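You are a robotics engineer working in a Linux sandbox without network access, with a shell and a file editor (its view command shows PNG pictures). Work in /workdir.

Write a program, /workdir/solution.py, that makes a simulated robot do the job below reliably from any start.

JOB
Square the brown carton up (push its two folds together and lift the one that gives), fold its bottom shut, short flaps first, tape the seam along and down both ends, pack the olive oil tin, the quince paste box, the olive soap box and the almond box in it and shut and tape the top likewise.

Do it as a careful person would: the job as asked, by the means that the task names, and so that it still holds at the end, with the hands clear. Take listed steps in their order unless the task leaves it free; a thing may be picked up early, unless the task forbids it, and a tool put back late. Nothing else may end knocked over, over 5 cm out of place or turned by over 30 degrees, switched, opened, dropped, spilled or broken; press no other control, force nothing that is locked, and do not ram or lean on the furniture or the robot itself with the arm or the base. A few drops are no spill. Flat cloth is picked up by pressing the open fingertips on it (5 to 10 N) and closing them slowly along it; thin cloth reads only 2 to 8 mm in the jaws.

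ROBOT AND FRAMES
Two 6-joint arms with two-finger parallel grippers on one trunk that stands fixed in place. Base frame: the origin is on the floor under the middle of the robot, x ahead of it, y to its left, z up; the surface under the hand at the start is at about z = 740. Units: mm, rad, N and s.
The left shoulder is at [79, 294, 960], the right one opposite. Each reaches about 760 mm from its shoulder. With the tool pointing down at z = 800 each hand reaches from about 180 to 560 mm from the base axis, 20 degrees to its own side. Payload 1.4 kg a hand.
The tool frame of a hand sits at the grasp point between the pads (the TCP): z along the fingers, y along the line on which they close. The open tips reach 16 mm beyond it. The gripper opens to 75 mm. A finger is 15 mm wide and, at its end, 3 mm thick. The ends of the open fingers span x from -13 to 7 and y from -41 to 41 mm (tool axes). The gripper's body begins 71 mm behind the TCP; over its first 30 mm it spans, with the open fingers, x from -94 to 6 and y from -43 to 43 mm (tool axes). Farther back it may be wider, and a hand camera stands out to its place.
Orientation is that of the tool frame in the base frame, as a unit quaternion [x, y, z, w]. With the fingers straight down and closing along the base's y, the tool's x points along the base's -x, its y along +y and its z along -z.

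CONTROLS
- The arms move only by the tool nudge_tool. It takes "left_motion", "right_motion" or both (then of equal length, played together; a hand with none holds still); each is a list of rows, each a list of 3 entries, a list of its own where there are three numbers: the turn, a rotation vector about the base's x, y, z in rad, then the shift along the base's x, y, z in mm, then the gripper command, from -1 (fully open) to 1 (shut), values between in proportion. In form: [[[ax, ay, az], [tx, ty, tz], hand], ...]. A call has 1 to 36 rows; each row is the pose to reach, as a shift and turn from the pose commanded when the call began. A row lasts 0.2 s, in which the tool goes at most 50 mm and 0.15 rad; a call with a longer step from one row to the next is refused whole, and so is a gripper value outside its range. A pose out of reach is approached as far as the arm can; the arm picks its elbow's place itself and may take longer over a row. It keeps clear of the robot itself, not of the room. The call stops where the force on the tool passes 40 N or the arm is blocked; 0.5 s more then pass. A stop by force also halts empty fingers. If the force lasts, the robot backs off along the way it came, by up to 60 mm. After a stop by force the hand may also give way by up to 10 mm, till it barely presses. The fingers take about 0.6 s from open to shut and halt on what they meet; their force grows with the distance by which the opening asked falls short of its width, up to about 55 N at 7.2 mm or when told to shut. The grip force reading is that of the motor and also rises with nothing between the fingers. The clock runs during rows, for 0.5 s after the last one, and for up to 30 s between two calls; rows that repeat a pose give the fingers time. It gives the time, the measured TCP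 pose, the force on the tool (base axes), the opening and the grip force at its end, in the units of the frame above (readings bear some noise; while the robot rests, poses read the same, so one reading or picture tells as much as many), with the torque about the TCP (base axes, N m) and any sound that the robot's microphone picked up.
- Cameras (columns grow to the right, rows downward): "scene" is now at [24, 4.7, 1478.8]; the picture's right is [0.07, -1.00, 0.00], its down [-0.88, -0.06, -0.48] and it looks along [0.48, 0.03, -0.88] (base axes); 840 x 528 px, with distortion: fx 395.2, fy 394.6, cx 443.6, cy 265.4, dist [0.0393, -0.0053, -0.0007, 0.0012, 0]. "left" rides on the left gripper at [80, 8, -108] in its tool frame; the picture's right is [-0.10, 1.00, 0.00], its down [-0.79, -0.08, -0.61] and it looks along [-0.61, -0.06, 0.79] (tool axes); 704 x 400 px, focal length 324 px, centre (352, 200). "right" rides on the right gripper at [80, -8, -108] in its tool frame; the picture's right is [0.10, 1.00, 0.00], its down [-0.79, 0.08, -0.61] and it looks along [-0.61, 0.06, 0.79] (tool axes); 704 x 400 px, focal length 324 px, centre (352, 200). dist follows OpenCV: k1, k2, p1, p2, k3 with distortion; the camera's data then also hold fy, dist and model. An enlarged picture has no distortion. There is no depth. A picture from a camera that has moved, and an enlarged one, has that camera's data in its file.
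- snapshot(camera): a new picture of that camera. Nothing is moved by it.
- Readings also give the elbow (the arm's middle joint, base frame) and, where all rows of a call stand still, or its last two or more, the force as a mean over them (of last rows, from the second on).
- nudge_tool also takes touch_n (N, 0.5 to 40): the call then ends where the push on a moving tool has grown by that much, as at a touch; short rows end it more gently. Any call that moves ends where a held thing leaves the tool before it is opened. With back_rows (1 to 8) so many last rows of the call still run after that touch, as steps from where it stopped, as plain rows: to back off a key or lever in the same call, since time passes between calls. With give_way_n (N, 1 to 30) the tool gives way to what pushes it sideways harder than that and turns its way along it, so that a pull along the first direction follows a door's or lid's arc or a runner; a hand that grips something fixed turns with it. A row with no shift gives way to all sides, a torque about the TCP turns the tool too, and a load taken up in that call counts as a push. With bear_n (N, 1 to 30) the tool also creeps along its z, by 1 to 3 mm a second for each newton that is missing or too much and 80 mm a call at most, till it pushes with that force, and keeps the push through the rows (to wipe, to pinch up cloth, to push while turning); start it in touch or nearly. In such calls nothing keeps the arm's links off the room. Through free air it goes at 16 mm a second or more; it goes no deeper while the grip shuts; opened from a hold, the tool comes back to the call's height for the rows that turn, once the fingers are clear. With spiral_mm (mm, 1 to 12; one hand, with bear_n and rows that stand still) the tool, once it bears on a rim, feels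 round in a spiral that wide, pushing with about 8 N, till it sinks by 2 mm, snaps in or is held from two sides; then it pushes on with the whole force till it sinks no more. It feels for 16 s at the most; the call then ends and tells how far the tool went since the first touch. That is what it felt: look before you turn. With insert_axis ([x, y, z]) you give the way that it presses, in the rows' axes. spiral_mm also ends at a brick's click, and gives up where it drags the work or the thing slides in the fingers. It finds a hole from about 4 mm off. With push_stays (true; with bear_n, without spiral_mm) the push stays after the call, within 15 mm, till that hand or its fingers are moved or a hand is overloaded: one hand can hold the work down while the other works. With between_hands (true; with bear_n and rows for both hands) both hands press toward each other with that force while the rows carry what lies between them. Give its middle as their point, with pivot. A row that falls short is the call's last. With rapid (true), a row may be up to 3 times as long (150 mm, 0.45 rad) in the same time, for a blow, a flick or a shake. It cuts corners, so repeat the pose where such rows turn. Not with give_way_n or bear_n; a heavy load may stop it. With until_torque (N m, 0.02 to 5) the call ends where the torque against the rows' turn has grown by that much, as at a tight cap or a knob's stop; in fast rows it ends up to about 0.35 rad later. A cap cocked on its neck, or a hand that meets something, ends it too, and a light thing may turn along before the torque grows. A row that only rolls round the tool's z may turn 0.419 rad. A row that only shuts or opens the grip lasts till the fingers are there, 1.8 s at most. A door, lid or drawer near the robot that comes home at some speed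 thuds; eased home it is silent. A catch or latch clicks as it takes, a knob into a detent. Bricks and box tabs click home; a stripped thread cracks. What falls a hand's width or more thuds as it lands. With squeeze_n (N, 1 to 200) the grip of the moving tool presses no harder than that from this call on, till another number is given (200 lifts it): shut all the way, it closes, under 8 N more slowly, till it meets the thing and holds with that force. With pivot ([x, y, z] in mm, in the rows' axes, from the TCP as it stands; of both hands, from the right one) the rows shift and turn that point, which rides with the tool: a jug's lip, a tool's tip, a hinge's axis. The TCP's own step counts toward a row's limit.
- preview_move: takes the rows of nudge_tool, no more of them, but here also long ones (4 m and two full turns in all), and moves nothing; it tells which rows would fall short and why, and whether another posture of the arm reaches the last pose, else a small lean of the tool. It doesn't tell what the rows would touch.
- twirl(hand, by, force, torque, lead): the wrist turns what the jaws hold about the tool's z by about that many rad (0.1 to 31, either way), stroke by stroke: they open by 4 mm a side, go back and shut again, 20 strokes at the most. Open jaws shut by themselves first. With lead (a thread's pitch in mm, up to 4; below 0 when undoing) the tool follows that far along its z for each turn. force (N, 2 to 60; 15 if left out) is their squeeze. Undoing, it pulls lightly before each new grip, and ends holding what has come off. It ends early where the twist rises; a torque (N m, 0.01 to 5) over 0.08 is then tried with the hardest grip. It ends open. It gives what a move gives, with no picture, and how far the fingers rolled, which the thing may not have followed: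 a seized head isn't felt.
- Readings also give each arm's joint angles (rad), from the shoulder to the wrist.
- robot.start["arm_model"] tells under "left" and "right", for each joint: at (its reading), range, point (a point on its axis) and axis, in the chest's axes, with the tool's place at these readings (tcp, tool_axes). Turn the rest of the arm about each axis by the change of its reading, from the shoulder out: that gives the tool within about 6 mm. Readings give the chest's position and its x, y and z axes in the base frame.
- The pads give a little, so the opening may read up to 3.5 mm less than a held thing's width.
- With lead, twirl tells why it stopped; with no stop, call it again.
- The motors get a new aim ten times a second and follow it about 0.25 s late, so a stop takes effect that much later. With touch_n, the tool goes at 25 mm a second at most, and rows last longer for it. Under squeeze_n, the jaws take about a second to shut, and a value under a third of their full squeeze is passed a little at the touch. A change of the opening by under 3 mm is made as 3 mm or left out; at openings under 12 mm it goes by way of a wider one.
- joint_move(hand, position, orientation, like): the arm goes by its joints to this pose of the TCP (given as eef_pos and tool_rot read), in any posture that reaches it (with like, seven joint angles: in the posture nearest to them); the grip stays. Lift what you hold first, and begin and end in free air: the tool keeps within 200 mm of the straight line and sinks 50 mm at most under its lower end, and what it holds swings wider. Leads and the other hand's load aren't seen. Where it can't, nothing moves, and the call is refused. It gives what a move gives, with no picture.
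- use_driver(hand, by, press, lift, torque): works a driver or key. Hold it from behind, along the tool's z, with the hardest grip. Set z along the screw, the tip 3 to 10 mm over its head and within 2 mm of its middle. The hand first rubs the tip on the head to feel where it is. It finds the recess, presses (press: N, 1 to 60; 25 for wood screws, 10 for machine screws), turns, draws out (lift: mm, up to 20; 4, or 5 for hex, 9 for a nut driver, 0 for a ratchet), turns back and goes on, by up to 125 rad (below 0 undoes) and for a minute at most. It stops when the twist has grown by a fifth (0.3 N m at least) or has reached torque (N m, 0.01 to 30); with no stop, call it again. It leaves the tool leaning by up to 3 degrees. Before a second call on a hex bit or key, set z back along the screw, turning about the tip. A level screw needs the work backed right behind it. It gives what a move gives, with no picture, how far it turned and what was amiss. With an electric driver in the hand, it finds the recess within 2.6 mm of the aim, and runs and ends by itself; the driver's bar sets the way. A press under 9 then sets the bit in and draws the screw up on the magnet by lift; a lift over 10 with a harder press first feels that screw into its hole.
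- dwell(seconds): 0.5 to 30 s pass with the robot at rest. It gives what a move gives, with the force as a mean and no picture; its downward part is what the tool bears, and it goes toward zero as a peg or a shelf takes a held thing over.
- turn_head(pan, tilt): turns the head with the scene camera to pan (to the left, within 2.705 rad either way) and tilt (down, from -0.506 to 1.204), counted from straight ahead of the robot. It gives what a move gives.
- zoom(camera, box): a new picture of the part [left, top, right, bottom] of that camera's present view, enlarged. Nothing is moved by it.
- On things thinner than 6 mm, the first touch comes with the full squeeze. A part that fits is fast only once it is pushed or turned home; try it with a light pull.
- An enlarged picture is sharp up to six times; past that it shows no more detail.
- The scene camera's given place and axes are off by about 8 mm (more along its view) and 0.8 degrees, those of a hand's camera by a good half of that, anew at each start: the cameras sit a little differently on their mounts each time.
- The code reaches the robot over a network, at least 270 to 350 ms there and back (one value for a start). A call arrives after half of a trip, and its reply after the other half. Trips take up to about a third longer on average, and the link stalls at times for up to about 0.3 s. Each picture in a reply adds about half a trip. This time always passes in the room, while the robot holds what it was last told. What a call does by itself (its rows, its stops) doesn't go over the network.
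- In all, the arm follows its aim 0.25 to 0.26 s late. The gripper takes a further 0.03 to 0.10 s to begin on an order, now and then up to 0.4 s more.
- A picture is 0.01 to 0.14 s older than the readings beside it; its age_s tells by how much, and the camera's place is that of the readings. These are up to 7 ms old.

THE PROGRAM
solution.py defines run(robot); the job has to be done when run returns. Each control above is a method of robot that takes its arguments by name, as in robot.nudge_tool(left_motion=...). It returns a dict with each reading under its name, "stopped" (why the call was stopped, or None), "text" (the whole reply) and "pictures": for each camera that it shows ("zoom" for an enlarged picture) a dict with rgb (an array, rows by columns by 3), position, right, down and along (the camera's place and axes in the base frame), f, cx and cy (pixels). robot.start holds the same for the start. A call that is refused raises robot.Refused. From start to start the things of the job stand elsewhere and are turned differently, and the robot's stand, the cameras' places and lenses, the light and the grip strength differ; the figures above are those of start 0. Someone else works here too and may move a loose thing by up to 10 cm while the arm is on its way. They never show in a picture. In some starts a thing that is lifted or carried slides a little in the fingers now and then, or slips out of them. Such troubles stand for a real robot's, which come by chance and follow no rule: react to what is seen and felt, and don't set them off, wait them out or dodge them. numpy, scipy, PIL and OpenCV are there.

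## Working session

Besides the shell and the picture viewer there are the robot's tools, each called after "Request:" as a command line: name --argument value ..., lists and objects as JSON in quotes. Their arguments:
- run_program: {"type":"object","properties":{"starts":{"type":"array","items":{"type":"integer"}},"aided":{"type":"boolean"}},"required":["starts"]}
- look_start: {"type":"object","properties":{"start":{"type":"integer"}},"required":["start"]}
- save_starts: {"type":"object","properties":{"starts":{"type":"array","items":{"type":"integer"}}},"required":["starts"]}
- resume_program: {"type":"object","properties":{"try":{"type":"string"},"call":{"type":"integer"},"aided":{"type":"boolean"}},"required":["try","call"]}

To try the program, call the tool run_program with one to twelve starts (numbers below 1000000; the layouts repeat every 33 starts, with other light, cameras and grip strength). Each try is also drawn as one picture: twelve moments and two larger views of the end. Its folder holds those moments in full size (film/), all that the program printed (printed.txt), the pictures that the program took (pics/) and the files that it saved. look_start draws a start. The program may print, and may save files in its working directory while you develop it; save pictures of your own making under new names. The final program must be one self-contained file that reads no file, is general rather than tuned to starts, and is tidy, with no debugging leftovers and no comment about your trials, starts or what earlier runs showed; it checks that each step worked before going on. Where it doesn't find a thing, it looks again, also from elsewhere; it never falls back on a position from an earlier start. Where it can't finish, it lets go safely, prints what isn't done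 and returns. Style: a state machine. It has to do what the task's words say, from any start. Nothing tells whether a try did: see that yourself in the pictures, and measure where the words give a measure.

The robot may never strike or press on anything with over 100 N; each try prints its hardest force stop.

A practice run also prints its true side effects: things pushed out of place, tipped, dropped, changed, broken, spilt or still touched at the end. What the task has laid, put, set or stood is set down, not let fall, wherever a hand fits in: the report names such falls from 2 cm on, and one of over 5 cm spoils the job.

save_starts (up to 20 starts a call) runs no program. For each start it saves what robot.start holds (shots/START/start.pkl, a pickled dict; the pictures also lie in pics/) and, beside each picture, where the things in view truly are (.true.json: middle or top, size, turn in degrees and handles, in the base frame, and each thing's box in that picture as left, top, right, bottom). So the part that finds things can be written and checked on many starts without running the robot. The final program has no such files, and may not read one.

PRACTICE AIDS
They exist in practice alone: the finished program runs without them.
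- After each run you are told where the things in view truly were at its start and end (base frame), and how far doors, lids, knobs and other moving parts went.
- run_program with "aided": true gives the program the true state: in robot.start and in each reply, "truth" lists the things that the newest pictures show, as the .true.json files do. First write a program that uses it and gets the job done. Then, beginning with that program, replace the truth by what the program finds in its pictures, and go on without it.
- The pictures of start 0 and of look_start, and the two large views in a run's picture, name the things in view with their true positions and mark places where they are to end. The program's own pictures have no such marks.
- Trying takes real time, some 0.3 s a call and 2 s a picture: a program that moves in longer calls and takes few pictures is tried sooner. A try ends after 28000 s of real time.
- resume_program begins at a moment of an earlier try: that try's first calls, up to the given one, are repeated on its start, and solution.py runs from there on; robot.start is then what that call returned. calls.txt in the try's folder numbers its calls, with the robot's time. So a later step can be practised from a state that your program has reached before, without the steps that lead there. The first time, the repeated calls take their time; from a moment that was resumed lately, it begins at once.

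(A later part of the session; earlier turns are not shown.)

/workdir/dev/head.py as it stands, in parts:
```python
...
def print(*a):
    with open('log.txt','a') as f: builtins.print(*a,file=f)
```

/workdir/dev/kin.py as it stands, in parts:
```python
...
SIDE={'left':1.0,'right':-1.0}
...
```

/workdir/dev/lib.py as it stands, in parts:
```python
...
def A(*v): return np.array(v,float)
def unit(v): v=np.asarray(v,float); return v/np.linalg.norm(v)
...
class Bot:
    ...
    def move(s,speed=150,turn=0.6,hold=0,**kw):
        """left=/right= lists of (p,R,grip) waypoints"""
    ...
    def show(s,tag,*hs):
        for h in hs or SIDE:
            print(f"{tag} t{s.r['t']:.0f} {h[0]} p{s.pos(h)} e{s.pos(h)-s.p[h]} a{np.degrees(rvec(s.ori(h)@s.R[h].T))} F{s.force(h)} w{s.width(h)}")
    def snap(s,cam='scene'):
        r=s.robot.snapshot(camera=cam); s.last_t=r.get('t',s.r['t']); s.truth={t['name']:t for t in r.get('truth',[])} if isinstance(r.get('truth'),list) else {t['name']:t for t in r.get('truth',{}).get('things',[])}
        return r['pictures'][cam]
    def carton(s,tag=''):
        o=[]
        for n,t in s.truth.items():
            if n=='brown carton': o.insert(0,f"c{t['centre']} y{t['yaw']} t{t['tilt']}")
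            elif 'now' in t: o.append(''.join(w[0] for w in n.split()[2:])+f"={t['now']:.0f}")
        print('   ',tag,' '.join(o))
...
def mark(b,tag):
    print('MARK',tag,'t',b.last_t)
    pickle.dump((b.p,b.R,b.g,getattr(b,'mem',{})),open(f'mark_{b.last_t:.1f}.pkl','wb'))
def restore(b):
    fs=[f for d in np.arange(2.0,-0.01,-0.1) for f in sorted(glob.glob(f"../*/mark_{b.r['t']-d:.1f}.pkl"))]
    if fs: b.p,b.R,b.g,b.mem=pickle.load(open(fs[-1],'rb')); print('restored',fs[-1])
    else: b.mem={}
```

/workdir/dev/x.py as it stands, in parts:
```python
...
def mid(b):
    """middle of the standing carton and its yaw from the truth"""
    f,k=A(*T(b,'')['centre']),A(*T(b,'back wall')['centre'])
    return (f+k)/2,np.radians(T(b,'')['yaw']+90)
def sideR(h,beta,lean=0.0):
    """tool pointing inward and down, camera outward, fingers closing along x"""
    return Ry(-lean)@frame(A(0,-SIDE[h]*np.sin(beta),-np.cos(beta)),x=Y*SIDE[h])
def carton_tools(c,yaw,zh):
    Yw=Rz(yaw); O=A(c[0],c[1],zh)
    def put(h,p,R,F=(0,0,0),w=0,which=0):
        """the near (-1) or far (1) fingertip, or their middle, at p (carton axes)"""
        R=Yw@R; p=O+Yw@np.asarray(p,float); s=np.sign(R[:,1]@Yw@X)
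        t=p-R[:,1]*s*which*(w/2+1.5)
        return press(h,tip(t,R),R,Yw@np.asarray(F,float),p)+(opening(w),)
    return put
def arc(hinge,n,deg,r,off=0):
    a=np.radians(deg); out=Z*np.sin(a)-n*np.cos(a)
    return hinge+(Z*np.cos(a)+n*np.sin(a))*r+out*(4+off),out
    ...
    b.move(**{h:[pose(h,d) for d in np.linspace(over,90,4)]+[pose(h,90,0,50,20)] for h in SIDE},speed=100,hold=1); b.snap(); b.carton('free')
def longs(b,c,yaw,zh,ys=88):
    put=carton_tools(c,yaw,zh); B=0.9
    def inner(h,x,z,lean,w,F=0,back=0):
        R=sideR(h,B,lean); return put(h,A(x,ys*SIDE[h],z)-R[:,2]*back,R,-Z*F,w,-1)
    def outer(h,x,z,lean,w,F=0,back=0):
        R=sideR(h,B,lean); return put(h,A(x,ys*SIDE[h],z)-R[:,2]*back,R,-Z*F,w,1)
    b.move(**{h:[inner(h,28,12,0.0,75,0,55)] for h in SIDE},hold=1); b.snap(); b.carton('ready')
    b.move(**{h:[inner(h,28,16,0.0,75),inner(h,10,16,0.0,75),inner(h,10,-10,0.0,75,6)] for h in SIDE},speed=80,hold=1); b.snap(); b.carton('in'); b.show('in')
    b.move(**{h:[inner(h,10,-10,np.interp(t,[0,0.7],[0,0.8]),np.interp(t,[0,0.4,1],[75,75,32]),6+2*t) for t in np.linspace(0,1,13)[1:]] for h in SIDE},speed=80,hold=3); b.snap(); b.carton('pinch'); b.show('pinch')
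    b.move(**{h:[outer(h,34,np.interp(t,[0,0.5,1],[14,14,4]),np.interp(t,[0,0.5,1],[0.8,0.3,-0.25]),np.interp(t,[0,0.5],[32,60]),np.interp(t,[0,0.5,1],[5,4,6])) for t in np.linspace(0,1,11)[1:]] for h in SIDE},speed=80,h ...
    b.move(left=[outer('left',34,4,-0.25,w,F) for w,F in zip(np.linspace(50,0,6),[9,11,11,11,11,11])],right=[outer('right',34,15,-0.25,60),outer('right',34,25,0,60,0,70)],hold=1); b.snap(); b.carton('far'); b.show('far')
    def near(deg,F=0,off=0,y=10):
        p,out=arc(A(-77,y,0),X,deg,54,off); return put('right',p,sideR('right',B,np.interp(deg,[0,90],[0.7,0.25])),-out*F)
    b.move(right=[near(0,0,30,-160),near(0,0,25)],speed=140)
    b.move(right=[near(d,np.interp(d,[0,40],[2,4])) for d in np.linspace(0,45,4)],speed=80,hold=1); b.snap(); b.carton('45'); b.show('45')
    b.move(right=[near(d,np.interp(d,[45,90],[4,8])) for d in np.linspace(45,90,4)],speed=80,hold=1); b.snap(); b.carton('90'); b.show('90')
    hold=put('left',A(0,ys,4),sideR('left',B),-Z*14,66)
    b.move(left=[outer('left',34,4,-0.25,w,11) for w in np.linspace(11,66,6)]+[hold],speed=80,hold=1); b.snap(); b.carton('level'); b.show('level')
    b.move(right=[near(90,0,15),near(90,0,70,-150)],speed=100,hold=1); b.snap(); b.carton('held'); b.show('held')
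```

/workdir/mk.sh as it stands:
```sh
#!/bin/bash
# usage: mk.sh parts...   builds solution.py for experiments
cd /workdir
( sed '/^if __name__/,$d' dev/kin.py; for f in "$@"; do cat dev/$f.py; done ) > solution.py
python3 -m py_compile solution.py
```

Request:
resume_program --try "033_start24" --call 51 --aided true

```text
start 24: the program ran to its end; ended at 160 s after 20 calls; force stops 0; side effects: produce carton back is still touched; produce carton back bottom is still touched; produce carton left bottom is still touched; picture: runs/034_start24/film.png
truly, at the start (base frame, mm): brown carton middle [476.0, -173.0, 742.0], turned -91.0 degrees; olive oil tin middle [433.0, 90.0, 759.0], turned -55.0 degrees; brown carton inside top [431.0, -172.0, 818.0], turned -91.0 degrees; quince paste box middle [453.0, 250.0, 756.0], turned -12.0 degrees; olive soap box middle [578.0, 66.0, 755.0], turned 79.0 degrees; almond box middle [581.0, 227.0, 759.0], turned -165.0 degrees; brown carton left bottom flap middle [391.0, -136.0, 748.0], turned to 0.0 degrees (shut 90.0, open 0.0); brown carton front bottom flap middle [387.0, -171.0, 742.0], turned to 0.0 degrees (shut 90.0, open 0.0); brown carton left wall middle [476.0, -137.0, 748.0], turned to 2.0 degrees (shut 90.0, open 0.0); brown carton back bottom flap middle [385.0, -321.0, 751.0], turned to 0.0 degrees (shut 90.0, open 0.0); brown carton back wall middle [474.0, -322.0, 751.0], turned to 178.0 degrees (shut 90.0, open 0.0); brown carton left top flap middle [561.0, -138.0, 748.0], turned to 0.0 degrees (shut 90.0, open 0.0); brown carton front top flap middle [565.0, -174.0, 742.0], turned to 0.0 degrees (shut 90.0, open 0.0); brown carton back top flap middle [563.0, -323.0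, 751.0], turned to 0.0 degrees (shut 90.0, open 0.0); green tape gun middle [520.0, -512.0, 769.0], turned 15.0 degrees
truly, at the end (base frame, mm): brown carton middle [290.0, -38.0, 865.0], turned -86.0 degrees; olive oil tin middle [346.0, 324.0, 759.0], turned -56.0 degrees; brown carton inside top [366.0, -32.0, 911.0], turned -86.0 degrees; quince paste box middle [453.0, 250.0, 756.0], turned -12.0 degrees; olive soap box middle [601.0, 222.0, 755.0], turned 41.0 degrees; almond box middle [595.0, 291.0, 759.0], turned -165.0 degrees; brown carton back bottom flap middle [443.0, -32.0, 956.0], turned to -1.5 degrees (shut 90.0, open 0.0); brown carton left bottom flap middle [360.0, 39.0, 903.0], turned to 101.9 degrees (shut 90.0, open 0.0); brown carton left wall middle [360.0, 76.0, 863.0], turned to 87.4 degrees (shut 90.0, open 0.0); brown carton back wall middle [444.0, -34.0, 867.0], turned to 92.6 degrees (shut 90.0, open 0.0); brown carton right bottom flap middle [372.0, -110.0, 926.0], turned to 72.2 degrees (shut 90.0, open 0.0); brown carton right wall middle [374.0, -148.0, 869.0], turned to 87.4 degrees (shut 90.0, open 0.0); brown carton left top flap middle [361.0, 73.0, 779.0], turned to 1.3 degrees (shut 90.0, open 0.0); brown carton back top flap middle [454.0, -36.0, 780.0], turned to -13.2 degrees (shut 90.0, open 0.0); brown carton front bottom flap middle [292.0, -35.0, 954.0], turned to 4.6 degrees (shut 90.0, open 0.0); brown carton front top flap middle [293.0, -40.0, 776.0], turned to 2.8 degrees (shut 90.0, open 0.0)
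truly, parts that move: brown carton left bottom flap turns from 90 (shut) to 0 (open) degrees: 0 at the start, -0.9 to 138.4 on the way, 101.9 at the end; brown carton front bottom flap turns from 90 (shut) to 0 (open) degrees: 0 at the start, 0 to 17.2 on the way, 4.6 at the end; brown carton left wall turns from 90 (shut) to 0 (open) degrees: 2 at the start, 2 to 90.1 on the way, 87.4 at the end; brown carton back bottom flap turns from 90 (shut) to 0 (open) degrees: 0 at the start, -5.1 to 43.8 on the way, -1.5 at the end; brown carton back wall turns from 90 (shut) to 0 (open) degrees: 178 at the start, 89.9 to 178 on the way, 92.6 at the end; brown carton left top flap turns from 90 (shut) to 0 (open) degrees: 0 at the start, 0 to 3.1 on the way, 1.3 at the end; brown carton front top flap turns from 90 (shut) to 0 (open) degrees: 0 at the start, 0 to 10.2 on the way, 2.8 at the end; brown carton back top flap turns from 90 (shut) to 0 (open) degrees: 0 at the start, -13.2 to 18.3 on the way, -13.2 at the end
```

```bash
cd /workdir; ./lg; ./cm 9 5 280 50 560 290 1.1
```

```text
/workdir/runs/034_start24
restored ../033_start24/mark_126.1.pkl
[448.5 -44.  866. ] -0.03490658503988659
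    ready c[372.0, -41.0, 866.0] y-91.0 t90 rbf=72 lbf=79 rw=89 lw=89 bbf=0 bw=91 fbf=0 rtf=0 ltf=0 btf=1
    in c[372.0, -41.0, 866.0] y-91.0 t90 rbf=109 lbf=119 lw=89 rw=89 bbf=0 bw=91 ltf=0 rtf=0 fbf=0 btf=1
in t132 l p[500.7  52.3 916.3] e[  2.9 -14.1  28.1] a[-5.2 -0.3 -1.2] F[ 2.  -1.5  5.3] w74.9
in t132 r p[ 497.4 -144.   920.9] e[ 5.9 12.7 28.6] a[ 5.  -0.8  0.1] F[1.5 1.5 4.9] w74.9
    pinch c[350.0, -39.0, 865.0] y-92.0 t90 rbf=106 lbf=108 rw=88 lw=88 bbf=44 bw=92 fbf=0 rtf=0 ltf=0 btf=-3
pinch t136 l p[469.9  51.6 935.4] e[ 36.7 -24.4  71.9] a[ -7.5 -13.5  -3.4] F[ 1.6 -1.5  7.5] w32.0
pinch t136 r p[ 467.  -141.8  933.7] e[40.4 16.  62.1] a[  4.4 -13.4   3.5] F[3.9 1.5 6.2] w32.0
    flat c[306.0, -34.0, 868.0] y-91.0 t91 lbf=81 rbf=88 lw=88 rw=88 bbf=17 bw=92 ltf=0 rtf=0 fbf=0 btf=0
flat t140 l p[448.5  65.8 919.9] e[-2.5 -2.2  9. ] a[-0.9  0.4 -0.4] F[-5.6 -0.6 -0.3] w60.4
flat t140 r p[ 446.3 -152.9  924.5] e[1.9 2.1 9.7] a[ 0.7 -0.1 -0.3] F[-5.2  0.  -0.4] w59.7
    far c[327.0, -32.0, 893.0] y-92.0 t100 lbf=103 lw=87 rbf=73 bbf=-5 bw=93 rw=87 ltf=0 btf=-1 fbf=0 rtf=0 ftf=1
far t143 l p[492.1  61.8 919.5] e[  9.8 -14.3  39.6] a[-6.3 -3.6 -0.2] F[0.7 0.  7.8] w3.3
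far t143 r p[ 450.6 -196.5  998.9] e[5.  2.9 3.9] a[ 1.2  1.  -0.2] F[ 2.9  0.2 -0.6] w59.7
    45 c[379.0, -50.0, 899.0] y-82.0 t106 fbf=5 lbf=102 lw=89 bbf=6 rbf=73 bw=91 ftf=1 ltf=2 rw=89 btf=12
45 t150 l p[522.4  73.1 912.3] e[40.1 -3.  32.4] a[-5.  -9.6  1.6] F[3.  0.8 6.1] w4.6
45 t150 r p[389.6 -41.6 974.9] e[-18.5  14.1  19.5] a[4.3 2.6 4.3] F[-9.2 -3.3  6.3] w0.0
    90 c[379.0, -50.0, 899.0] y-82.0 t106 fbf=11 lbf=102 lw=89 bbf=6 bw=91 rbf=73 ftf=1 ltf=2 rw=89 btf=12
90 t153 l p[522.5  73.2 912.2] e[40.2 -2.9 32.3] a[-5.  -9.6  1.6] F[2.9 0.7 5.2] w4.6
90 t153 r p[388.7 -27.  961.5] e[-7.7 40.  75.2] a[13.3 -2.5  7.1] F[-12.   -1.8  17.6] w0.0
    level c[379.0, -67.0, 869.0] y-69.0 t92 fbf=16 lbf=103 bbf=-0 bw=93 lw=87 rbf=72 ftf=1 rw=87 ltf=3 btf=18
level t156 l p[512.2  79.3 927.4] e[86.7 -9.  58.7] a[ -5.3 -20.    3.9] F[ 9.6 -2.4  9.6] w65.7
level t156 r p[368.9 -40.4 934. ] e[-27.5  26.6  47.7] a[9.3 5.  5.5] F[-9.8 -2.6 14.5] w0.0
    held c[290.0, -38.0, 865.0] y-86.0 t89 bbf=-2 lbf=102 lw=87 bw=93 rbf=72 rw=87 ltf=1 btf=-13 fbf=5 rtf=-0
held t160 l p[464.4  71.6 921.5] e[ 38.9 -16.7  52.8] a[-7.9 -9.9 -0. ] F[ 4.3  1.6 13.6] w66.0
held t160 r p[ 420.6 -204.4 1005.5] e[3.2 1.1 5.4] a[ 0.4  0.2 -0.1] F[-4.4  1.5 -1.6] w0.0
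MARK shut t 159.7
```

View /workdir/m.png

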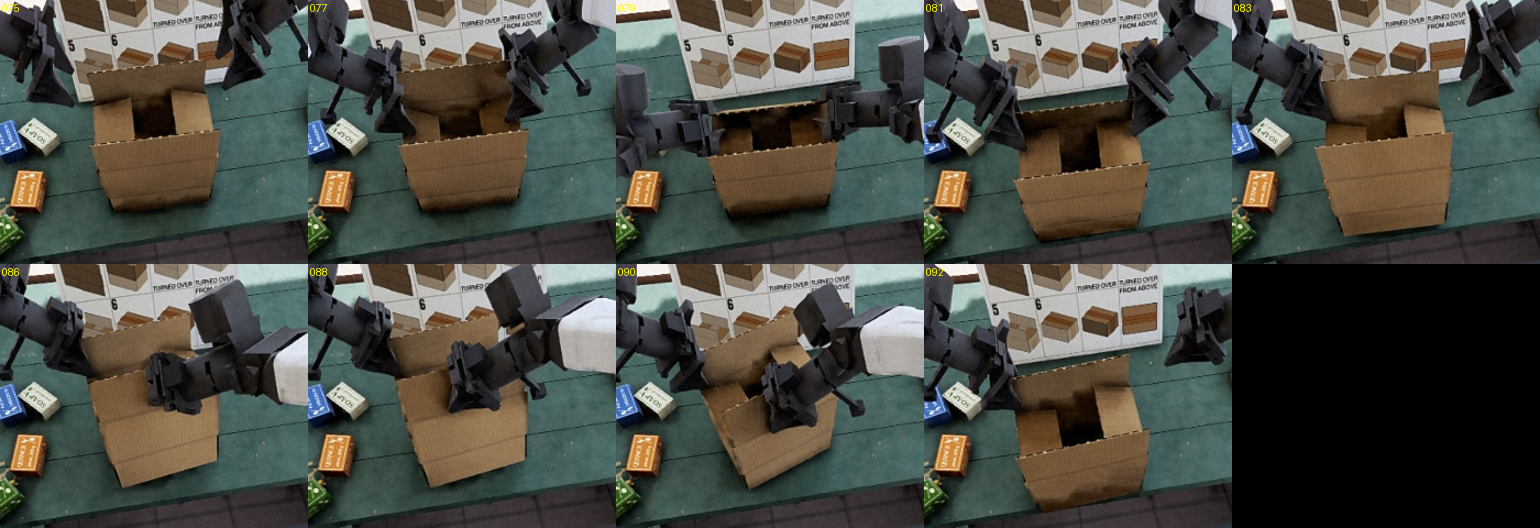

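```bash
cd /workdir; python3 - <<'E'
s=open('dev/x.py').read()
s=s[:s.index('def longs(')]
s+='''def crease(b,c,yaw,zh,top=1.2):
    put=carton_tools(c,yaw,zh); B=0.9
    def fork(h,x,z,lean,w,F=0,back=0):
        R=sideR(h,B,lean); return put(h,A(x,76*SIDE[h],z)-R[:,2]*back,R,-Z*F,w,-1)
    def stroke(h): return [fork(h,np.interp(t,[0,0.3],[50,64]),-12,np.interp(t,[0,0.5,1],[0.3,0.8,top]),np.interp(t,[0,0.25,0.7],[75,62,12]),2) for t in np.linspace(0,1,17)]
    b.move(**{h:[fork(h,45,5,0.3,75,0,75)] for h in SIDE},hold=1); b.snap(); b.carton('ready')
    b.move(**{h:[fork(h,45,5,0.3,75)]+stroke(h) for h in SIDE},speed=80,hold=12); b.snap(); b.carton('pinch'); b.show('pinch')
    b.move(**{h:[fork(h,np.interp(t,[0,1],[64,40]),np.interp(t,[0,0.6,1],[-12,-12,0]),np.interp(t,[0,1],[top,0.7]),np.interp(t,[0.1,0.7],[12,75]),2*(1-t)) for t in np.linspace(0,1,9)[1:]]+[fork(h,35,12,0.7,75,0,85)] for h in SIDE},speed=100,hold=1); b.snap(); b.carton('out')
def longs(b,c,yaw,zh,ys=45):
    put=carton_tools(c,yaw,zh); B=0.9
    def far(deg,F=0,off=0,dy=0):
        p,out=arc(A(77,ys+dy,0),-X,deg,48,off); return put('left',p,sideR('left',B,-0.15),-unit(out+Z*1.2)*F)
    b.move(left=[far(35,0,30,100),far(35,0,25)],right=(b.p['right']+[-100,-20,30],),speed=140,hold=1)
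    b.move(left=[far(d,np.interp(d,[30,45,70,90],[1,5,7,11])) for d in np.linspace(30,90,7)],speed=60,hold=1); b.snap(); b.carton('far'); b.show('far')
    def near(deg,F=0,off=0,y=ys-55):
        p,out=arc(A(-77,y,0),X,deg,54,off); return put('right',p,sideR('right',B,np.interp(deg,[0,90],[0.7,0.25])),-out*F)
    b.move(right=[near(0,0,30,-160),near(0,0,25)],speed=140)
    b.move(right=[near(d,np.interp(d,[0,40],[1,3])) for d in np.linspace(0,45,4)],speed=80,hold=1); b.snap(); b.carton('45'); b.show('45')
    b.move(right=[near(d,np.interp(d,[45,90],[4,8])) for d in np.linspace(45,90,4)],speed=80,hold=1); b.snap(); b.carton('90'); b.show('90')
    hold=put('left',A(0,ys,4),sideR('left',B),-Z*14,56)
    b.move(left=[put('left',A(29,ys,4),sideR('left',B,-0.15),-Z*11,w,1) for w in np.linspace(10,56,6)]+[hold],speed=80,hold=1); b.snap(); b.carton('level'); b.show('level')
    b.move(right=[near(90,0,15),near(90,0,70,-150)],speed=100,hold=1); b.snap(); b.carton('held'); b.show('held')
'''
open('dev/x.py','w').write(s)
E
cat > dev/e2.py <<'E'
def run(robot):
    b=Bot(robot); restore(b); b.snap()
    c,yaw=mid(b); print(c,yaw)
    crease(b,c,yaw,916.5); mark(b,'crease')
    c,yaw=mid(b); print(c,yaw)
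    longs(b,c,yaw,916.5); mark(b,'shut')
E
./mk.sh head lib x g e2; python3 dev/dry.py 033_start24/mark_126.1.pkl
```

```text
Traceback (most recent call last):
  File "/workdir/dev/dry.py", line 25, in <module>
    S.run(Fake(p,R,truth))
    ~~~~~^^^^^^^^^^^^^^^^^
  File "/workdir/solution.py", line 370, in run
    longs(b,c,yaw,916.5); mark(b,'shut')
    ~~~~~^^^^^^^^^^^^^^^
  File "/workdir/solution.py", line 324, in longs
    b.move(left=[far(35,0,30,100),far(35,0,25)],right=(b.p['right']+[-100,-20,30],),speed=140,hold=1)
                 ~~~^^^^^^^^^^^^^
  File "/workdir/solution.py", line 323, in far
    p,out=arc(A(77,ys+dy,0),-X,deg,48,off); return put('left',p,sideR('left',B,-0.15),-unit(out+Z*1.2)*F)
                                                   ~~~^^^^^^^^^^^^^^^^^^^^^^^^^^^^^^^^^^^^^^^^^^^^^^^^^^^
  File "/workdir/solution.py", line 298, in put
    return press(h,tip(t,R),R,Yw@np.asarray(F,float),p)+(opening(w),)
           ~~~~~^^^^^^^^^^^^^^^^^^^^^^^^^^^^^^^^^^^^^^^
  File "/workdir/solution.py", line 171, in press
    assert q is not None,(hand,p,R)
           ^^^^^^^^^^^^^
AssertionError: ('left', array([531.3, 109.2, 985.2]), array([[-0.1,  1. , -0.1],
       [ 0.6, -0. , -0.8],
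       [-0.8, -0.1, -0.6]]))
```

Request:
resume_program --try "033_start24" --call 51 --aided true

```text
start 24: the program crashed; ended at 141 s after 7 calls; force stops 0; side effects: none; picture: runs/035_start24/film.png
truly, at the start (base frame, mm): brown carton middle [476.0, -173.0, 742.0], turned -91.0 degrees; olive oil tin middle [433.0, 90.0, 759.0], turned -55.0 degrees; brown carton inside top [431.0, -172.0, 818.0], turned -91.0 degrees; quince paste box middle [453.0, 250.0, 756.0], turned -12.0 degrees; olive soap box middle [578.0, 66.0, 755.0], turned 79.0 degrees; almond box middle [581.0, 227.0, 759.0], turned -165.0 degrees; brown carton left bottom flap middle [391.0, -136.0, 748.0], turned to 0.0 degrees (shut 90.0, open 0.0); brown carton front bottom flap middle [387.0, -171.0, 742.0], turned to 0.0 degrees (shut 90.0, open 0.0); brown carton left wall middle [476.0, -137.0, 748.0], turned to 2.0 degrees (shut 90.0, open 0.0); brown carton back bottom flap middle [385.0, -321.0, 751.0], turned to 0.0 degrees (shut 90.0, open 0.0); brown carton back wall middle [474.0, -322.0, 751.0], turned to 178.0 degrees (shut 90.0, open 0.0); brown carton left top flap middle [561.0, -138.0, 748.0], turned to 0.0 degrees (shut 90.0, open 0.0); brown carton front top flap middle [565.0, -174.0, 742.0], turned to 0.0 degrees (shut 90.0, open 0.0); brown carton back top flap middle [563.0, -323.0, 751.0], turned to 0.0 degrees (shut 90.0, open 0.0); green tape gun middle [520.0, -512.0, 769.0], turned 15.0 degrees
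truly, at the end (base frame, mm): brown carton middle [348.0, 45.0, 866.0], turned -94.0 degrees; olive oil tin middle [346.0, 324.0, 759.0], turned -56.0 degrees; brown carton inside top [425.0, 40.0, 911.0], turned -94.0 degrees; quince paste box middle [453.0, 250.0, 756.0], turned -12.0 degrees; olive soap box middle [601.0, 222.0, 755.0], turned 41.0 degrees; almond box middle [595.0, 291.0, 759.0], turned -165.0 degrees; brown carton left bottom flap middle [428.0, 111.0, 920.0], turned to 79.1 degrees (shut 90.0, open 0.0); brown carton back bottom flap middle [484.0, 30.0, 951.0], turned to 26.1 degrees (shut 90.0, open 0.0); brown carton left wall middle [432.0, 149.0, 866.0], turned to 87.6 degrees (shut 90.0, open 0.0); brown carton front bottom flap middle [348.0, 45.0, 955.0], turned to 0.1 degrees (shut 90.0, open 0.0); brown carton back wall middle [501.0, 29.0, 866.0], turned to 92.4 degrees (shut 90.0, open 0.0); brown carton right bottom flap middle [421.0, -37.0, 915.0], turned to 88.0 degrees (shut 90.0, open 0.0); brown carton right wall middle [417.0, -75.0, 866.0], turned to 87.6 degrees (shut 90.0, open 0.0); brown carton left top flap middle [432.0, 149.0, 782.0], turned to 0.0 degrees (shut 90.0, open 0.0); brown carton back top flap middle [501.0, 29.0, 778.0], turned to -0.2 degrees (shut 90.0, open 0.0); brown carton right top flap middle [417.0, -74.0, 782.0], turned to 0.1 degrees (shut 90.0, open 0.0)
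truly, parts that move: brown carton left bottom flap turns from 90 (shut) to 0 (open) degrees: 0 at the start, 0 to 91.7 on the way, 79.1 at the end; brown carton front bottom flap turns from 90 (shut) to 0 (open) degrees: 0 at the start, 0 to 0.1 on the way, 0.1 at the end; brown carton left wall turns from 90 (shut) to 0 (open) degrees: 2 at the start, 2 to 89.3 on the way, 87.6 at the end; brown carton back bottom flap turns from 90 (shut) to 0 (open) degrees: 0 at the start, 0 to 59.8 on the way, 26.1 at the end; brown carton back wall turns from 90 (shut) to 0 (open) degrees: 178 at the start, 90.7 to 178 on the way, 92.4 at the end; brown carton left top flap turns from 90 (shut) to 0 (open) degrees: 0 at the start, 0 to 0 on the way, 0 at the end; brown carton front top flap turns from 90 (shut) to 0 (open) degrees: 0 at the start, 0 to 1.8 on the way, 1.3 at the end; brown carton back top flap turns from 90 (shut) to 0 (open) degrees: 0 at the start, -0.5 to 1 on the way, -0.2 at the end
Traceback (most recent call last):
  File "solution.py", line 370, in run
    longs(b,c,yaw,916.5); mark(b,'shut')
    ~~~~~^^^^^^^^^^^^^^^
  File "solution.py", line 324, in longs
    b.move(left=[far(35,0,30,100),far(35,0,25)],right=(b.p['right']+[-100,-20,30],),speed=140,hold=1)
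                 ~~~^^^^^^^^^^^^^
  File "solution.py", line 323, in far
    p,out=arc(A(77,ys+dy,0),-X,deg,48,off); return put('left',p,sideR('left',B,-0.15),-unit(out+Z*1.2)*F)
                                                   ~~~^^^^^^^^^^^^^^^^^^^^^^^^^^^^^^^^^^^^^^^^^^^^^^^^^^^
  File "solution.py", line 298, in put
    return press(h,tip(t,R),R,Yw@np.asarray(F,float),p)+(opening(w),)
           ~~~~~^^^^^^^^^^^^^^^^^^^^^^^^^^^^^^^^^^^^^^^
  File "solution.py", line 171, in press
    assert q is not None,(hand,p,R)
           ^^^^^^^^^^^^^
AssertionError: ('left', array([514.1, 188.7, 985.2]), array([[-0.1,  1. , -0.1],
       [ 0.6, -0.1, -0.8],
       [-0.8, -0.1, -0.6]]))
```

```bash
cd /workdir; ./lg; ./cm 8 4 280 50 560 290 1.2
```

```text
/workdir/runs/035_start24
restored ../033_start24/mark_126.1.pkl
[448.5 -44.  866. ] -0.03490658503988659
    ready c[372.0, -41.0, 866.0] y-92.0 t90 rbf=72 lbf=79 rw=89 lw=89 bbf=1 bw=91 fbf=0 rtf=0 ltf=0 btf=1
    pinch c[376.0, -36.0, 866.0] y-92.0 t90 rbf=92 lbf=92 rw=87 lw=87 bbf=60 bw=93 rtf=0 ltf=0 fbf=0 btf=1 ftf=2
pinch t137 l p[514.   41.7 935.7] e[11.3 -4.2 41.6] a[-3.  -4.5 -0.4] F[0.5 0.9 8.1] w10.9
pinch t137 r p[ 510.6 -132.9  931.9] e[14.2  3.7 35.4] a[ 1.1 -4.7  1.1] F[ 0.8 -0.5  5.6] w10.2
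    out c[348.0, 45.0, 866.0] y-94.0 t90 lbf=79 bbf=26 lw=88 fbf=0 bw=92 rbf=88 rw=88 ltf=0 btf=-0 rtf=0
MARK crease t 140.7
[424.5  37.  866. ] -0.06981317007977318
```

View /workdir/m.png

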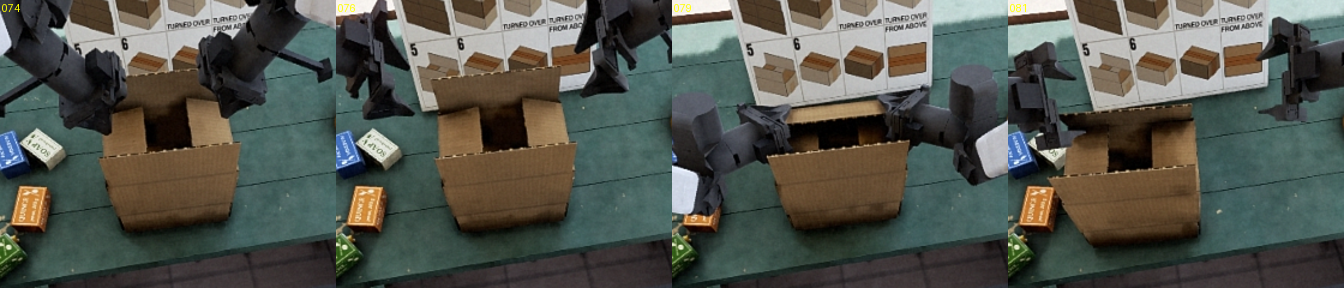

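```bash
cd /workdir; python3 - <<'E'
s=open('dev/x.py').read()
s=s[:s.index('def crease(')]
s+='''def longs(b,c,yaw,zh,ys=45):
    put=carton_tools(c,yaw,zh); B=0.9
    def fork(h,x,z,lean,w,F=0,back=0,which=-1):
        R=sideR(h,B,lean); return put(h,A(x,76*SIDE[h],z)-R[:,2]*back,R,-Z*F,w,which)
    b.move(**{h:[fork(h,45,5,0.3,75,0,75)] for h in SIDE},hold=1)
    b.move(**{h:[fork(h,45,5,0.3,75)]+[fork(h,np.interp(t,[0,0.3],[50,64]),-12,np.interp(t,[0,0.8],[0.3,0.95]),np.interp(t,[0,0.3,1],[75,62,12]),2) for t in np.linspace(0,1,13)] for h in SIDE},speed=80,hold=3); b.snap(); b.carton('pinch'); b.show('pinch')
    def leave(h): return [fork(h,74,0,0.95,30,0,8,0),fork(h,74,0,0.95,48,0,30,0),fork(h,74,0,0.95,48,0,95,0)]
    def far(deg,F=0,off=0,dy=0):
        p,out=arc(A(77,ys+dy,0),-X,deg,50,off); return put('left',p,sideR('left',B,np.interp(deg,[45,90],[0.2,-0.12])),-Z*F)
    b.move(left=leave('left')+[far(48,0,45,90),far(48,0,30)],speed=100,hold=1)
    b.move(left=far(48,3),speed=60,hold=1); b.snap(); b.carton('hop'); b.show('hop')
    b.move(right=leave('right'),speed=80); b.snap(); b.carton('out')
    b.move(left=[far(d,np.interp(d,[48,70,90],[4,7,11])) for d in np.linspace(48,90,5)],speed=60,hold=1); b.snap(); b.carton('far'); b.show('far')
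    def near(deg,F=0,off=0,y=ys-55):
        p,out=arc(A(-77,y,0),X,deg,54,off); return put('right',p,sideR('right',B,np.interp(deg,[0,90],[0.7,0.25])),-out*F)
    b.move(right=[near(0,0,30,-160),near(0,0,25)],speed=140)
    b.move(right=[near(d,np.interp(d,[0,40],[1,3])) for d in np.linspace(0,45,4)],speed=80,hold=1); b.snap(); b.carton('45'); b.show('45')
    b.move(right=[near(d,np.interp(d,[45,90],[4,8])) for d in np.linspace(45,90,4)],speed=80,hold=1); b.snap(); b.carton('90'); b.show('90')
    hold=put('left',A(0,ys,4),sideR('left',B),-Z*14,54)
    b.move(left=[put('left',A(27,ys,4),sideR('left',B,-0.12),-Z*11,w,1) for w in np.linspace(10,54,6)]+[hold],speed=80,hold=1); b.snap(); b.carton('level'); b.show('level')
    b.move(right=[near(90,0,15),near(90,0,70,-150)],speed=100,hold=1); b.snap(); b.carton('held'); b.show('held')
'''
open('dev/x.py','w').write(s)
E
cat > dev/e2.py <<'E'
def run(robot):
    b=Bot(robot); restore(b); b.snap()
    c,yaw=mid(b); print(c,yaw)
    longs(b,c,yaw,916.5); mark(b,'shut')
E
./mk.sh head lib x g e2; python3 dev/dry.py 033_start24/mark_126.1.pkl
```

```text
(no output)
```

Request:
resume_program --try "033_start24" --call 51 --aided true

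```text
start 24: the program ran to its end; ended at 164 s after 20 calls; force stops 0; side effects: produce carton back bottom is still touched; produce carton right bottom is still touched; picture: runs/036_start24/film.png
truly, at the start (base frame, mm): brown carton middle [476.0, -173.0, 742.0], turned -91.0 degrees; olive oil tin middle [433.0, 90.0, 759.0], turned -55.0 degrees; brown carton inside top [431.0, -172.0, 818.0], turned -91.0 degrees; quince paste box middle [453.0, 250.0, 756.0], turned -12.0 degrees; olive soap box middle [578.0, 66.0, 755.0], turned 79.0 degrees; almond box middle [581.0, 227.0, 759.0], turned -165.0 degrees; brown carton left bottom flap middle [391.0, -136.0, 748.0], turned to 0.0 degrees (shut 90.0, open 0.0); brown carton front bottom flap middle [387.0, -171.0, 742.0], turned to 0.0 degrees (shut 90.0, open 0.0); brown carton left wall middle [476.0, -137.0, 748.0], turned to 2.0 degrees (shut 90.0, open 0.0); brown carton back bottom flap middle [385.0, -321.0, 751.0], turned to 0.0 degrees (shut 90.0, open 0.0); brown carton back wall middle [474.0, -322.0, 751.0], turned to 178.0 degrees (shut 90.0, open 0.0); brown carton left top flap middle [561.0, -138.0, 748.0], turned to 0.0 degrees (shut 90.0, open 0.0); brown carton front top flap middle [565.0, -174.0, 742.0], turned to 0.0 degrees (shut 90.0, open 0.0); brown carton back top flap middle [563.0, -323.0, 751.0], turned to 0.0 degrees (shut 90.0, open 0.0); green tape gun middle [520.0, -512.0, 769.0], turned 15.0 degrees
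truly, at the end (base frame, mm): brown carton middle [276.0, -109.0, 921.0], turned -93.0 degrees; olive oil tin middle [346.0, 324.0, 759.0], turned -56.0 degrees; brown carton inside top [350.0, -111.0, 970.0], turned -93.0 degrees; quince paste box middle [453.0, 250.0, 756.0], turned -12.0 degrees; olive soap box middle [601.0, 222.0, 755.0], turned 41.0 degrees; almond box middle [595.0, 291.0, 759.0], turned -165.0 degrees; brown carton right bottom flap middle [347.0, -187.0, 978.0], turned to 84.6 degrees (shut 90.0, open 0.0); brown carton back bottom flap middle [419.0, -118.0, 1017.0], turned to 9.1 degrees (shut 90.0, open 0.0); brown carton left top flap middle [362.0, -8.0, 836.0], turned to 0.3 degrees (shut 90.0, open 0.0); brown carton right wall middle [346.0, -227.0, 929.0], turned to 88.0 degrees (shut 90.0, open 0.0); brown carton left wall middle [358.0, -4.0, 921.0], turned to 88.0 degrees (shut 90.0, open 0.0); brown carton back wall middle [429.0, -122.0, 929.0], turned to 92.0 degrees (shut 90.0, open 0.0); brown carton left bottom flap middle [353.0, -39.0, 977.0], turned to 78.3 degrees (shut 90.0, open 0.0); brown carton right top flap middle [350.0, -231.0, 845.0], turned to -0.2 degrees (shut 90.0, open 0.0); brown carton back top flap middle [434.0, -126.0, 840.0], turned to -1.4 degrees (shut 90.0, open 0.0); brown carton front bottom flap middle [271.0, -105.0, 1010.0], turned to -0.8 degrees (shut 90.0, open 0.0)
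truly, parts that move: brown carton left bottom flap turns from 90 (shut) to 0 (open) degrees: 0 at the start, 0 to 94.6 on the way, 78.3 at the end; brown carton front bottom flap turns from 90 (shut) to 0 (open) degrees: 0 at the start, -0.8 to 0.1 on the way, -0.8 at the end; brown carton left wall turns from 90 (shut) to 0 (open) degrees: 2 at the start, 2 to 89.3 on the way, 88 at the end; brown carton back bottom flap turns from 90 (shut) to 0 (open) degrees: 0 at the start, 0 to 48.5 on the way, 9.1 at the end; brown carton back wall turns from 90 (shut) to 0 (open) degrees: 178 at the start, 90.7 to 178 on the way, 92 at the end; brown carton left top flap turns from 90 (shut) to 0 (open) degrees: 0 at the start, 0 to 0.3 on the way, 0.3 at the end; brown carton front top flap turns from 90 (shut) to 0 (open) degrees: 0 at the start, 0 to 2.9 on the way, 2.9 at the end; brown carton back top flap turns from 90 (shut) to 0 (open) degrees: 0 at the start, -5.6 to 1 on the way, -1.4 at the end
```

```bash
cd /workdir; ./lg; ./cm 8 4 280 50 560 290 1.2
```

```text
/workdir/runs/036_start24
restored ../033_start24/mark_126.1.pkl
[448.5 -44.  866. ] -0.03490658503988659
    pinch c[376.0, -36.0, 866.0] y-92.0 t90 rbf=98 lbf=95 bbf=48 rw=88 lw=88 bw=93 rtf=0 ltf=0 fbf=0 btf=0 ftf=1
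pinch t134 l p[518.5  40.4 934.3] e[14.3 -6.2 37.3] a[-3.2 -5.2 -1. ] F[ 2.  -0.1  4.1] w10.6
pinch t134 r p[ 515.2 -132.   931. ] e[17.3  5.4 31.7] a[ 1.7 -4.7  1.5] F[1.9 0.2 2.5] w12.2
    hop c[367.0, -36.0, 866.0] y-89.0 t90 bbf=46 rbf=96 lbf=84 rw=87 bw=93 lw=87 fbf=0 rtf=0 btf=-0 ltf=0
hop t142 l p[497.8  17.  958.4] e[13.1 -1.9 14.3] a[-2.  -2.8 -0.5] F[ 3.9 -1.6  2.2] w0.0
hop t142 r p[ 512.4 -128.3  931.5] e[14.5  9.1 32.2] a[ 2.4 -4.4  2.2] F[1.5 0.5 2.7] w11.9
    out c[329.0, -88.0, 866.0] y-99.0 t87 rbf=89 bbf=24 lbf=79 lw=87 rw=87 bw=93 ltf=0 rtf=0 fbf=0 btf=-2
    far c[329.0, -88.0, 866.0] y-99.0 t87 lw=87 rbf=89 bbf=24 lbf=79 ltf=0 rw=87 bw=93 rtf=0 fbf=0 btf=-2
far t148 l p[463.8  35.9 881. ] e[-0.9 -1.   5.5] a[-0.3 -0.1 -0.5] F[-5.8  2.2 -0.2] w0.0
far t148 r p[ 466.5 -206.   958.3] e[5.8 1.5 1.7] a[0.3 1.1 0.3] F[ 2.8  0.8 -0.9] w47.9
    45 c[275.0, 28.0, 872.0] y-97.0 t85 bw=92 rbf=88 bbf=21 rw=88 btf=-1 lbf=78 lw=88 ltf=0 rtf=0 fbf=-1
45 t154 l p[464.3  35.8 881.2] e[-0.4 -1.1  5.7] a[-0.3 -0.1 -0.5] F[-4.2  0.3 -1.1] w0.0
45 t154 r p[409.  -73.6 963.7] e[ 3.1 -1.   4.9] a[0.3 0.  0.1] F[-2.4 -0.9 -1.6] w2.6
    90 c[286.0, 34.0, 864.0] y-94.0 t89 bw=92 rbf=85 bbf=12 rw=88 btf=-1 lbf=78 lw=88 ltf=0 rtf=0 fbf=-1
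90 t157 l p[465.2  36.7 881.5] e[ 0.5 -0.2  6. ] a[-0.4 -0.1 -0.4] F[-4.   1.2 -0.2] w0.0
90 t157 r p[427.4 -67.5 938.1] e[31.2 18.1 49.8] a[ 7.5 -8.9  2.2] F[-1.4 -1.8  6.1] w2.6
    level c[259.0, 28.0, 861.0] y-89.0 t88 bw=92 rbf=85 bbf=9 rw=88 btf=-6 lbf=78 lw=88 rtf=-0 fbf=-1 ltf=0
level t160 l p[457.2  43.  885.2] e[35.8 -5.7 22.4] a[-3.8 -7.4  0.4] F[ 7.7 -0.7  5. ] w53.5
level t160 r p[412.7 -62.6 934.5] e[16.5 23.  46.2] a[ 7.7 -6.4  4.7] F[-1.8 -2.6  9. ] w2.6
    held c[276.0, -109.0, 921.0] y-93.0 t87 rbf=85 bbf=9 ltf=0 rw=88 lw=88 bw=92 lbf=78 rtf=-0 btf=-1 fbf=-1
held t164 l p[429.5  49.2 875.1] e[ 8.1  0.5 12.3] a[-1.1 -1.   0.6] F[-0.3  0.1  1.6] w53.8
held t164 r p[ 421.  -208.5 1001.5] e[ 3.6 -3.   1.4] a[-0.9  0.3 -0. ] F[-2.9  1.2 -3. ] w2.6
MARK shut t 163.8
```

View /workdir/m.png

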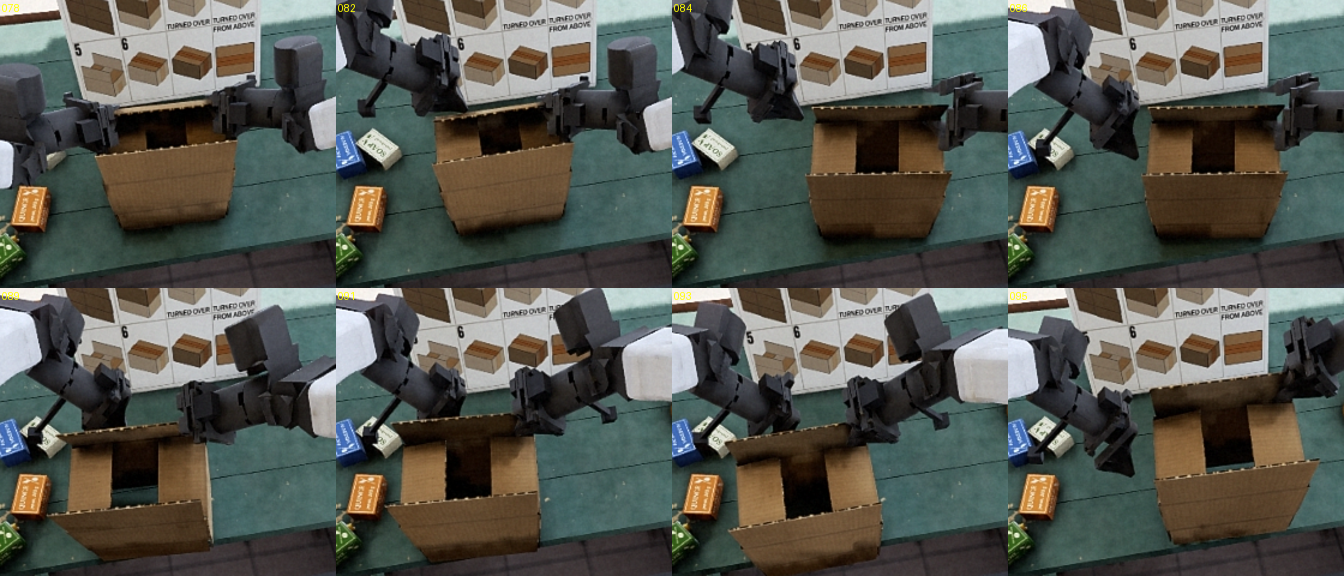

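```bash
cd /workdir; python3 - <<'E'
s=open('dev/x.py').read()
s=s[:s.index('def longs(')]
s+='''def longs(b,c,yaw,zh,ys=55):
    put=carton_tools(c,yaw,zh); B=0.9
    def fork(h,x,z,lean,w,F=0,back=0,which=-1):
        R=sideR(h,B,lean); return put(h,A(x,76*SIDE[h],z)-R[:,2]*back,R,-Z*F,w,which)
    b.move(**{h:[fork(h,45,5,0.3,75,0,75)] for h in SIDE},hold=1)
    b.move(**{h:[fork(h,45,5,0.3,75)]+[fork(h,np.interp(t,[0,0.3],[50,62]),-10,np.interp(t,[0,0.8],[0.3,0.88]),np.interp(t,[0,0.3,1],[75,62,12]),2) for t in np.linspace(0,1,13)] for h in SIDE},speed=80,hold=2); b.snap(); b.carton('pinch'); b.show('pinch')
    def far(deg,lean,w,F=0,which=1,off=0,r=48):
        p,out=arc(A(77,ys,0),-X,deg,r,off); return put('left',p,sideR('left',B,lean),-out*F,w,which)
    b.move(left=[fork('left',72,0,0.8,24,0,5,0),far(43,0.76,24,0,0,-4)],speed=80)
    b.move(left=far(43,0.76,0,0,0,-4),hold=4,squeeze_n=8); b.snap(); b.carton('shallow'); b.show('shallow')
    def near(deg,F=0,off=0,y=ys-35,r=54):
        p,out=arc(A(-77,y,0),X,deg,r,off); return put('right',p,sideR('right',B,np.interp(deg,[0,90],[0.7,0.25])),-out*F)
    b.move(right=[fork('right',72,0,0.85,28,0,8,0),fork('right',72,0,0.85,45,0,30,0),fork('right',72,0,0.85,45,0,105,0),near(0,0,35,-150,20),near(0,0,25,r=-20)],speed=120); b.snap(); b.carton('out')
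    b.move(right=near(0,1.5,0,r=-20),speed=60)
    b.move(left=[far(np.interp(t,[0,0.3,1],[43,48,90]),np.interp(t,[0,0.3,1],[0.76,0.55,-0.15]),np.interp(t,[0,0.3],[6,50]),np.interp(t,[0,0.3,0.7,1],[1,3,6,11])) for t in np.linspace(0,1,15)],right=[near(0,F,0,r=-20) for F in np.interp(range(15),[0,5,10,14],[1.5,2.5,2.5,1])],speed=80,hold=1,squeeze_n=200); b.snap(); b.carton('far'); b.show('far')
    b.move(left=[far(90,-0.15,w,11) for w in np.linspace(42,0,6)],right=[near(0,0,15,r=-20)]*3+[near(0,0,15,ys-55)],speed=120)
    b.move(right=[near(d,np.interp(d,[0,40],[1,3]),0,ys-55) for d in np.linspace(0,45,4)],speed=80,hold=1); b.snap(); b.carton('45'); b.show('45')
    b.move(right=[near(d,np.interp(d,[45,90],[4,8]),0,ys-55) for d in np.linspace(45,90,4)],speed=80,hold=1); b.snap(); b.carton('90'); b.show('90')
    hold=put('left',A(0,ys,4),sideR('left',B),-Z*14,56)
    b.move(left=[far(90,-0.15,w,11) for w in np.linspace(10,56,6)]+[hold],speed=80,hold=1); b.snap(); b.carton('level'); b.show('level')
    b.move(right=[near(90,0,15,ys-55),near(90,0,70,-150)],speed=100,hold=1); b.snap(); b.carton('held'); b.show('held')
'''
open('dev/x.py','w').write(s)
E
./mk.sh head lib x g e2; python3 dev/dry.py 033_start24/mark_126.1.pkl
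```

```text
(no output)
```

Request:
resume_program --try "033_start24" --call 51 --aided true

```text
start 24: the program ran to its end; ended at 167 s after 21 calls; force stops 0; side effects: produce carton back is still touched; produce carton left bottom is still touched; produce carton back bottom is still touched; picture: runs/037_start24/film.png
truly, at the start (base frame, mm): brown carton middle [476.0, -173.0, 742.0], turned -91.0 degrees; olive oil tin middle [433.0, 90.0, 759.0], turned -55.0 degrees; brown carton inside top [431.0, -172.0, 818.0], turned -91.0 degrees; quince paste box middle [453.0, 250.0, 756.0], turned -12.0 degrees; olive soap box middle [578.0, 66.0, 755.0], turned 79.0 degrees; almond box middle [581.0, 227.0, 759.0], turned -165.0 degrees; brown carton left bottom flap middle [391.0, -136.0, 748.0], turned to 0.0 degrees (shut 90.0, open 0.0); brown carton front bottom flap middle [387.0, -171.0, 742.0], turned to 0.0 degrees (shut 90.0, open 0.0); brown carton left wall middle [476.0, -137.0, 748.0], turned to 2.0 degrees (shut 90.0, open 0.0); brown carton back bottom flap middle [385.0, -321.0, 751.0], turned to 0.0 degrees (shut 90.0, open 0.0); brown carton back wall middle [474.0, -322.0, 751.0], turned to 178.0 degrees (shut 90.0, open 0.0); brown carton left top flap middle [561.0, -138.0, 748.0], turned to 0.0 degrees (shut 90.0, open 0.0); brown carton front top flap middle [565.0, -174.0, 742.0], turned to 0.0 degrees (shut 90.0, open 0.0); brown carton back top flap middle [563.0, -323.0, 751.0], turned to 0.0 degrees (shut 90.0, open 0.0); green tape gun middle [520.0, -512.0, 769.0], turned 15.0 degrees
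truly, at the end (base frame, mm): brown carton middle [394.0, -79.0, 866.0], turned -64.0 degrees; olive oil tin middle [346.0, 324.0, 759.0], turned -56.0 degrees; brown carton inside top [463.0, -46.0, 911.0], turned -64.0 degrees; quince paste box middle [453.0, 250.0, 756.0], turned -12.0 degrees; olive soap box middle [601.0, 222.0, 755.0], turned 41.0 degrees; almond box middle [595.0, 291.0, 759.0], turned -165.0 degrees; brown carton left bottom flap middle [428.0, 28.0, 896.0], turned to 117.3 degrees (shut 90.0, open 0.0); brown carton back bottom flap middle [520.0, -11.0, 954.0], turned to 15.8 degrees (shut 90.0, open 0.0); brown carton left wall middle [412.0, 57.0, 866.0], turned to 92.0 degrees (shut 90.0, open 0.0); brown carton back wall middle [529.0, -7.0, 866.0], turned to 88.0 degrees (shut 90.0, open 0.0); brown carton front bottom flap middle [395.0, -79.0, 955.0], turned to 1.9 degrees (shut 90.0, open 0.0); brown carton right bottom flap middle [493.0, -111.0, 924.0], turned to 73.5 degrees (shut 90.0, open 0.0); brown carton left top flap middle [412.0, 57.0, 782.0], turned to 0.1 degrees (shut 90.0, open 0.0); brown carton back top flap middle [529.0, -7.0, 778.0], turned to -0.3 degrees (shut 90.0, open 0.0); brown carton right wall middle [511.0, -143.0, 866.0], turned to 92.0 degrees (shut 90.0, open 0.0); brown carton front top flap middle [395.0, -79.0, 778.0], turned to 2.0 degrees (shut 90.0, open 0.0)
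truly, parts that move: brown carton left bottom flap turns from 90 (shut) to 0 (open) degrees: 0 at the start, 0 to 117.3 on the way, 117.3 at the end; brown carton front bottom flap turns from 90 (shut) to 0 (open) degrees: 0 at the start, 0 to 14.6 on the way, 1.9 at the end; brown carton left wall turns from 90 (shut) to 0 (open) degrees: 2 at the start, 2 to 92 on the way, 92 at the end; brown carton back bottom flap turns from 90 (shut) to 0 (open) degrees: 0 at the start, -0.9 to 43.9 on the way, 15.8 at the end; brown carton back wall turns from 90 (shut) to 0 (open) degrees: 178 at the start, 88 to 178 on the way, 88 at the end; brown carton left top flap turns from 90 (shut) to 0 (open) degrees: 0 at the start, 0 to 0.1 on the way, 0.1 at the end; brown carton front top flap turns from 90 (shut) to 0 (open) degrees: 0 at the start, -1 to 2.4 on the way, 2 at the end; brown carton back top flap turns from 90 (shut) to 0 (open) degrees: 0 at the start, -5.3 to 18.7 on the way, -0.3 at the end
```

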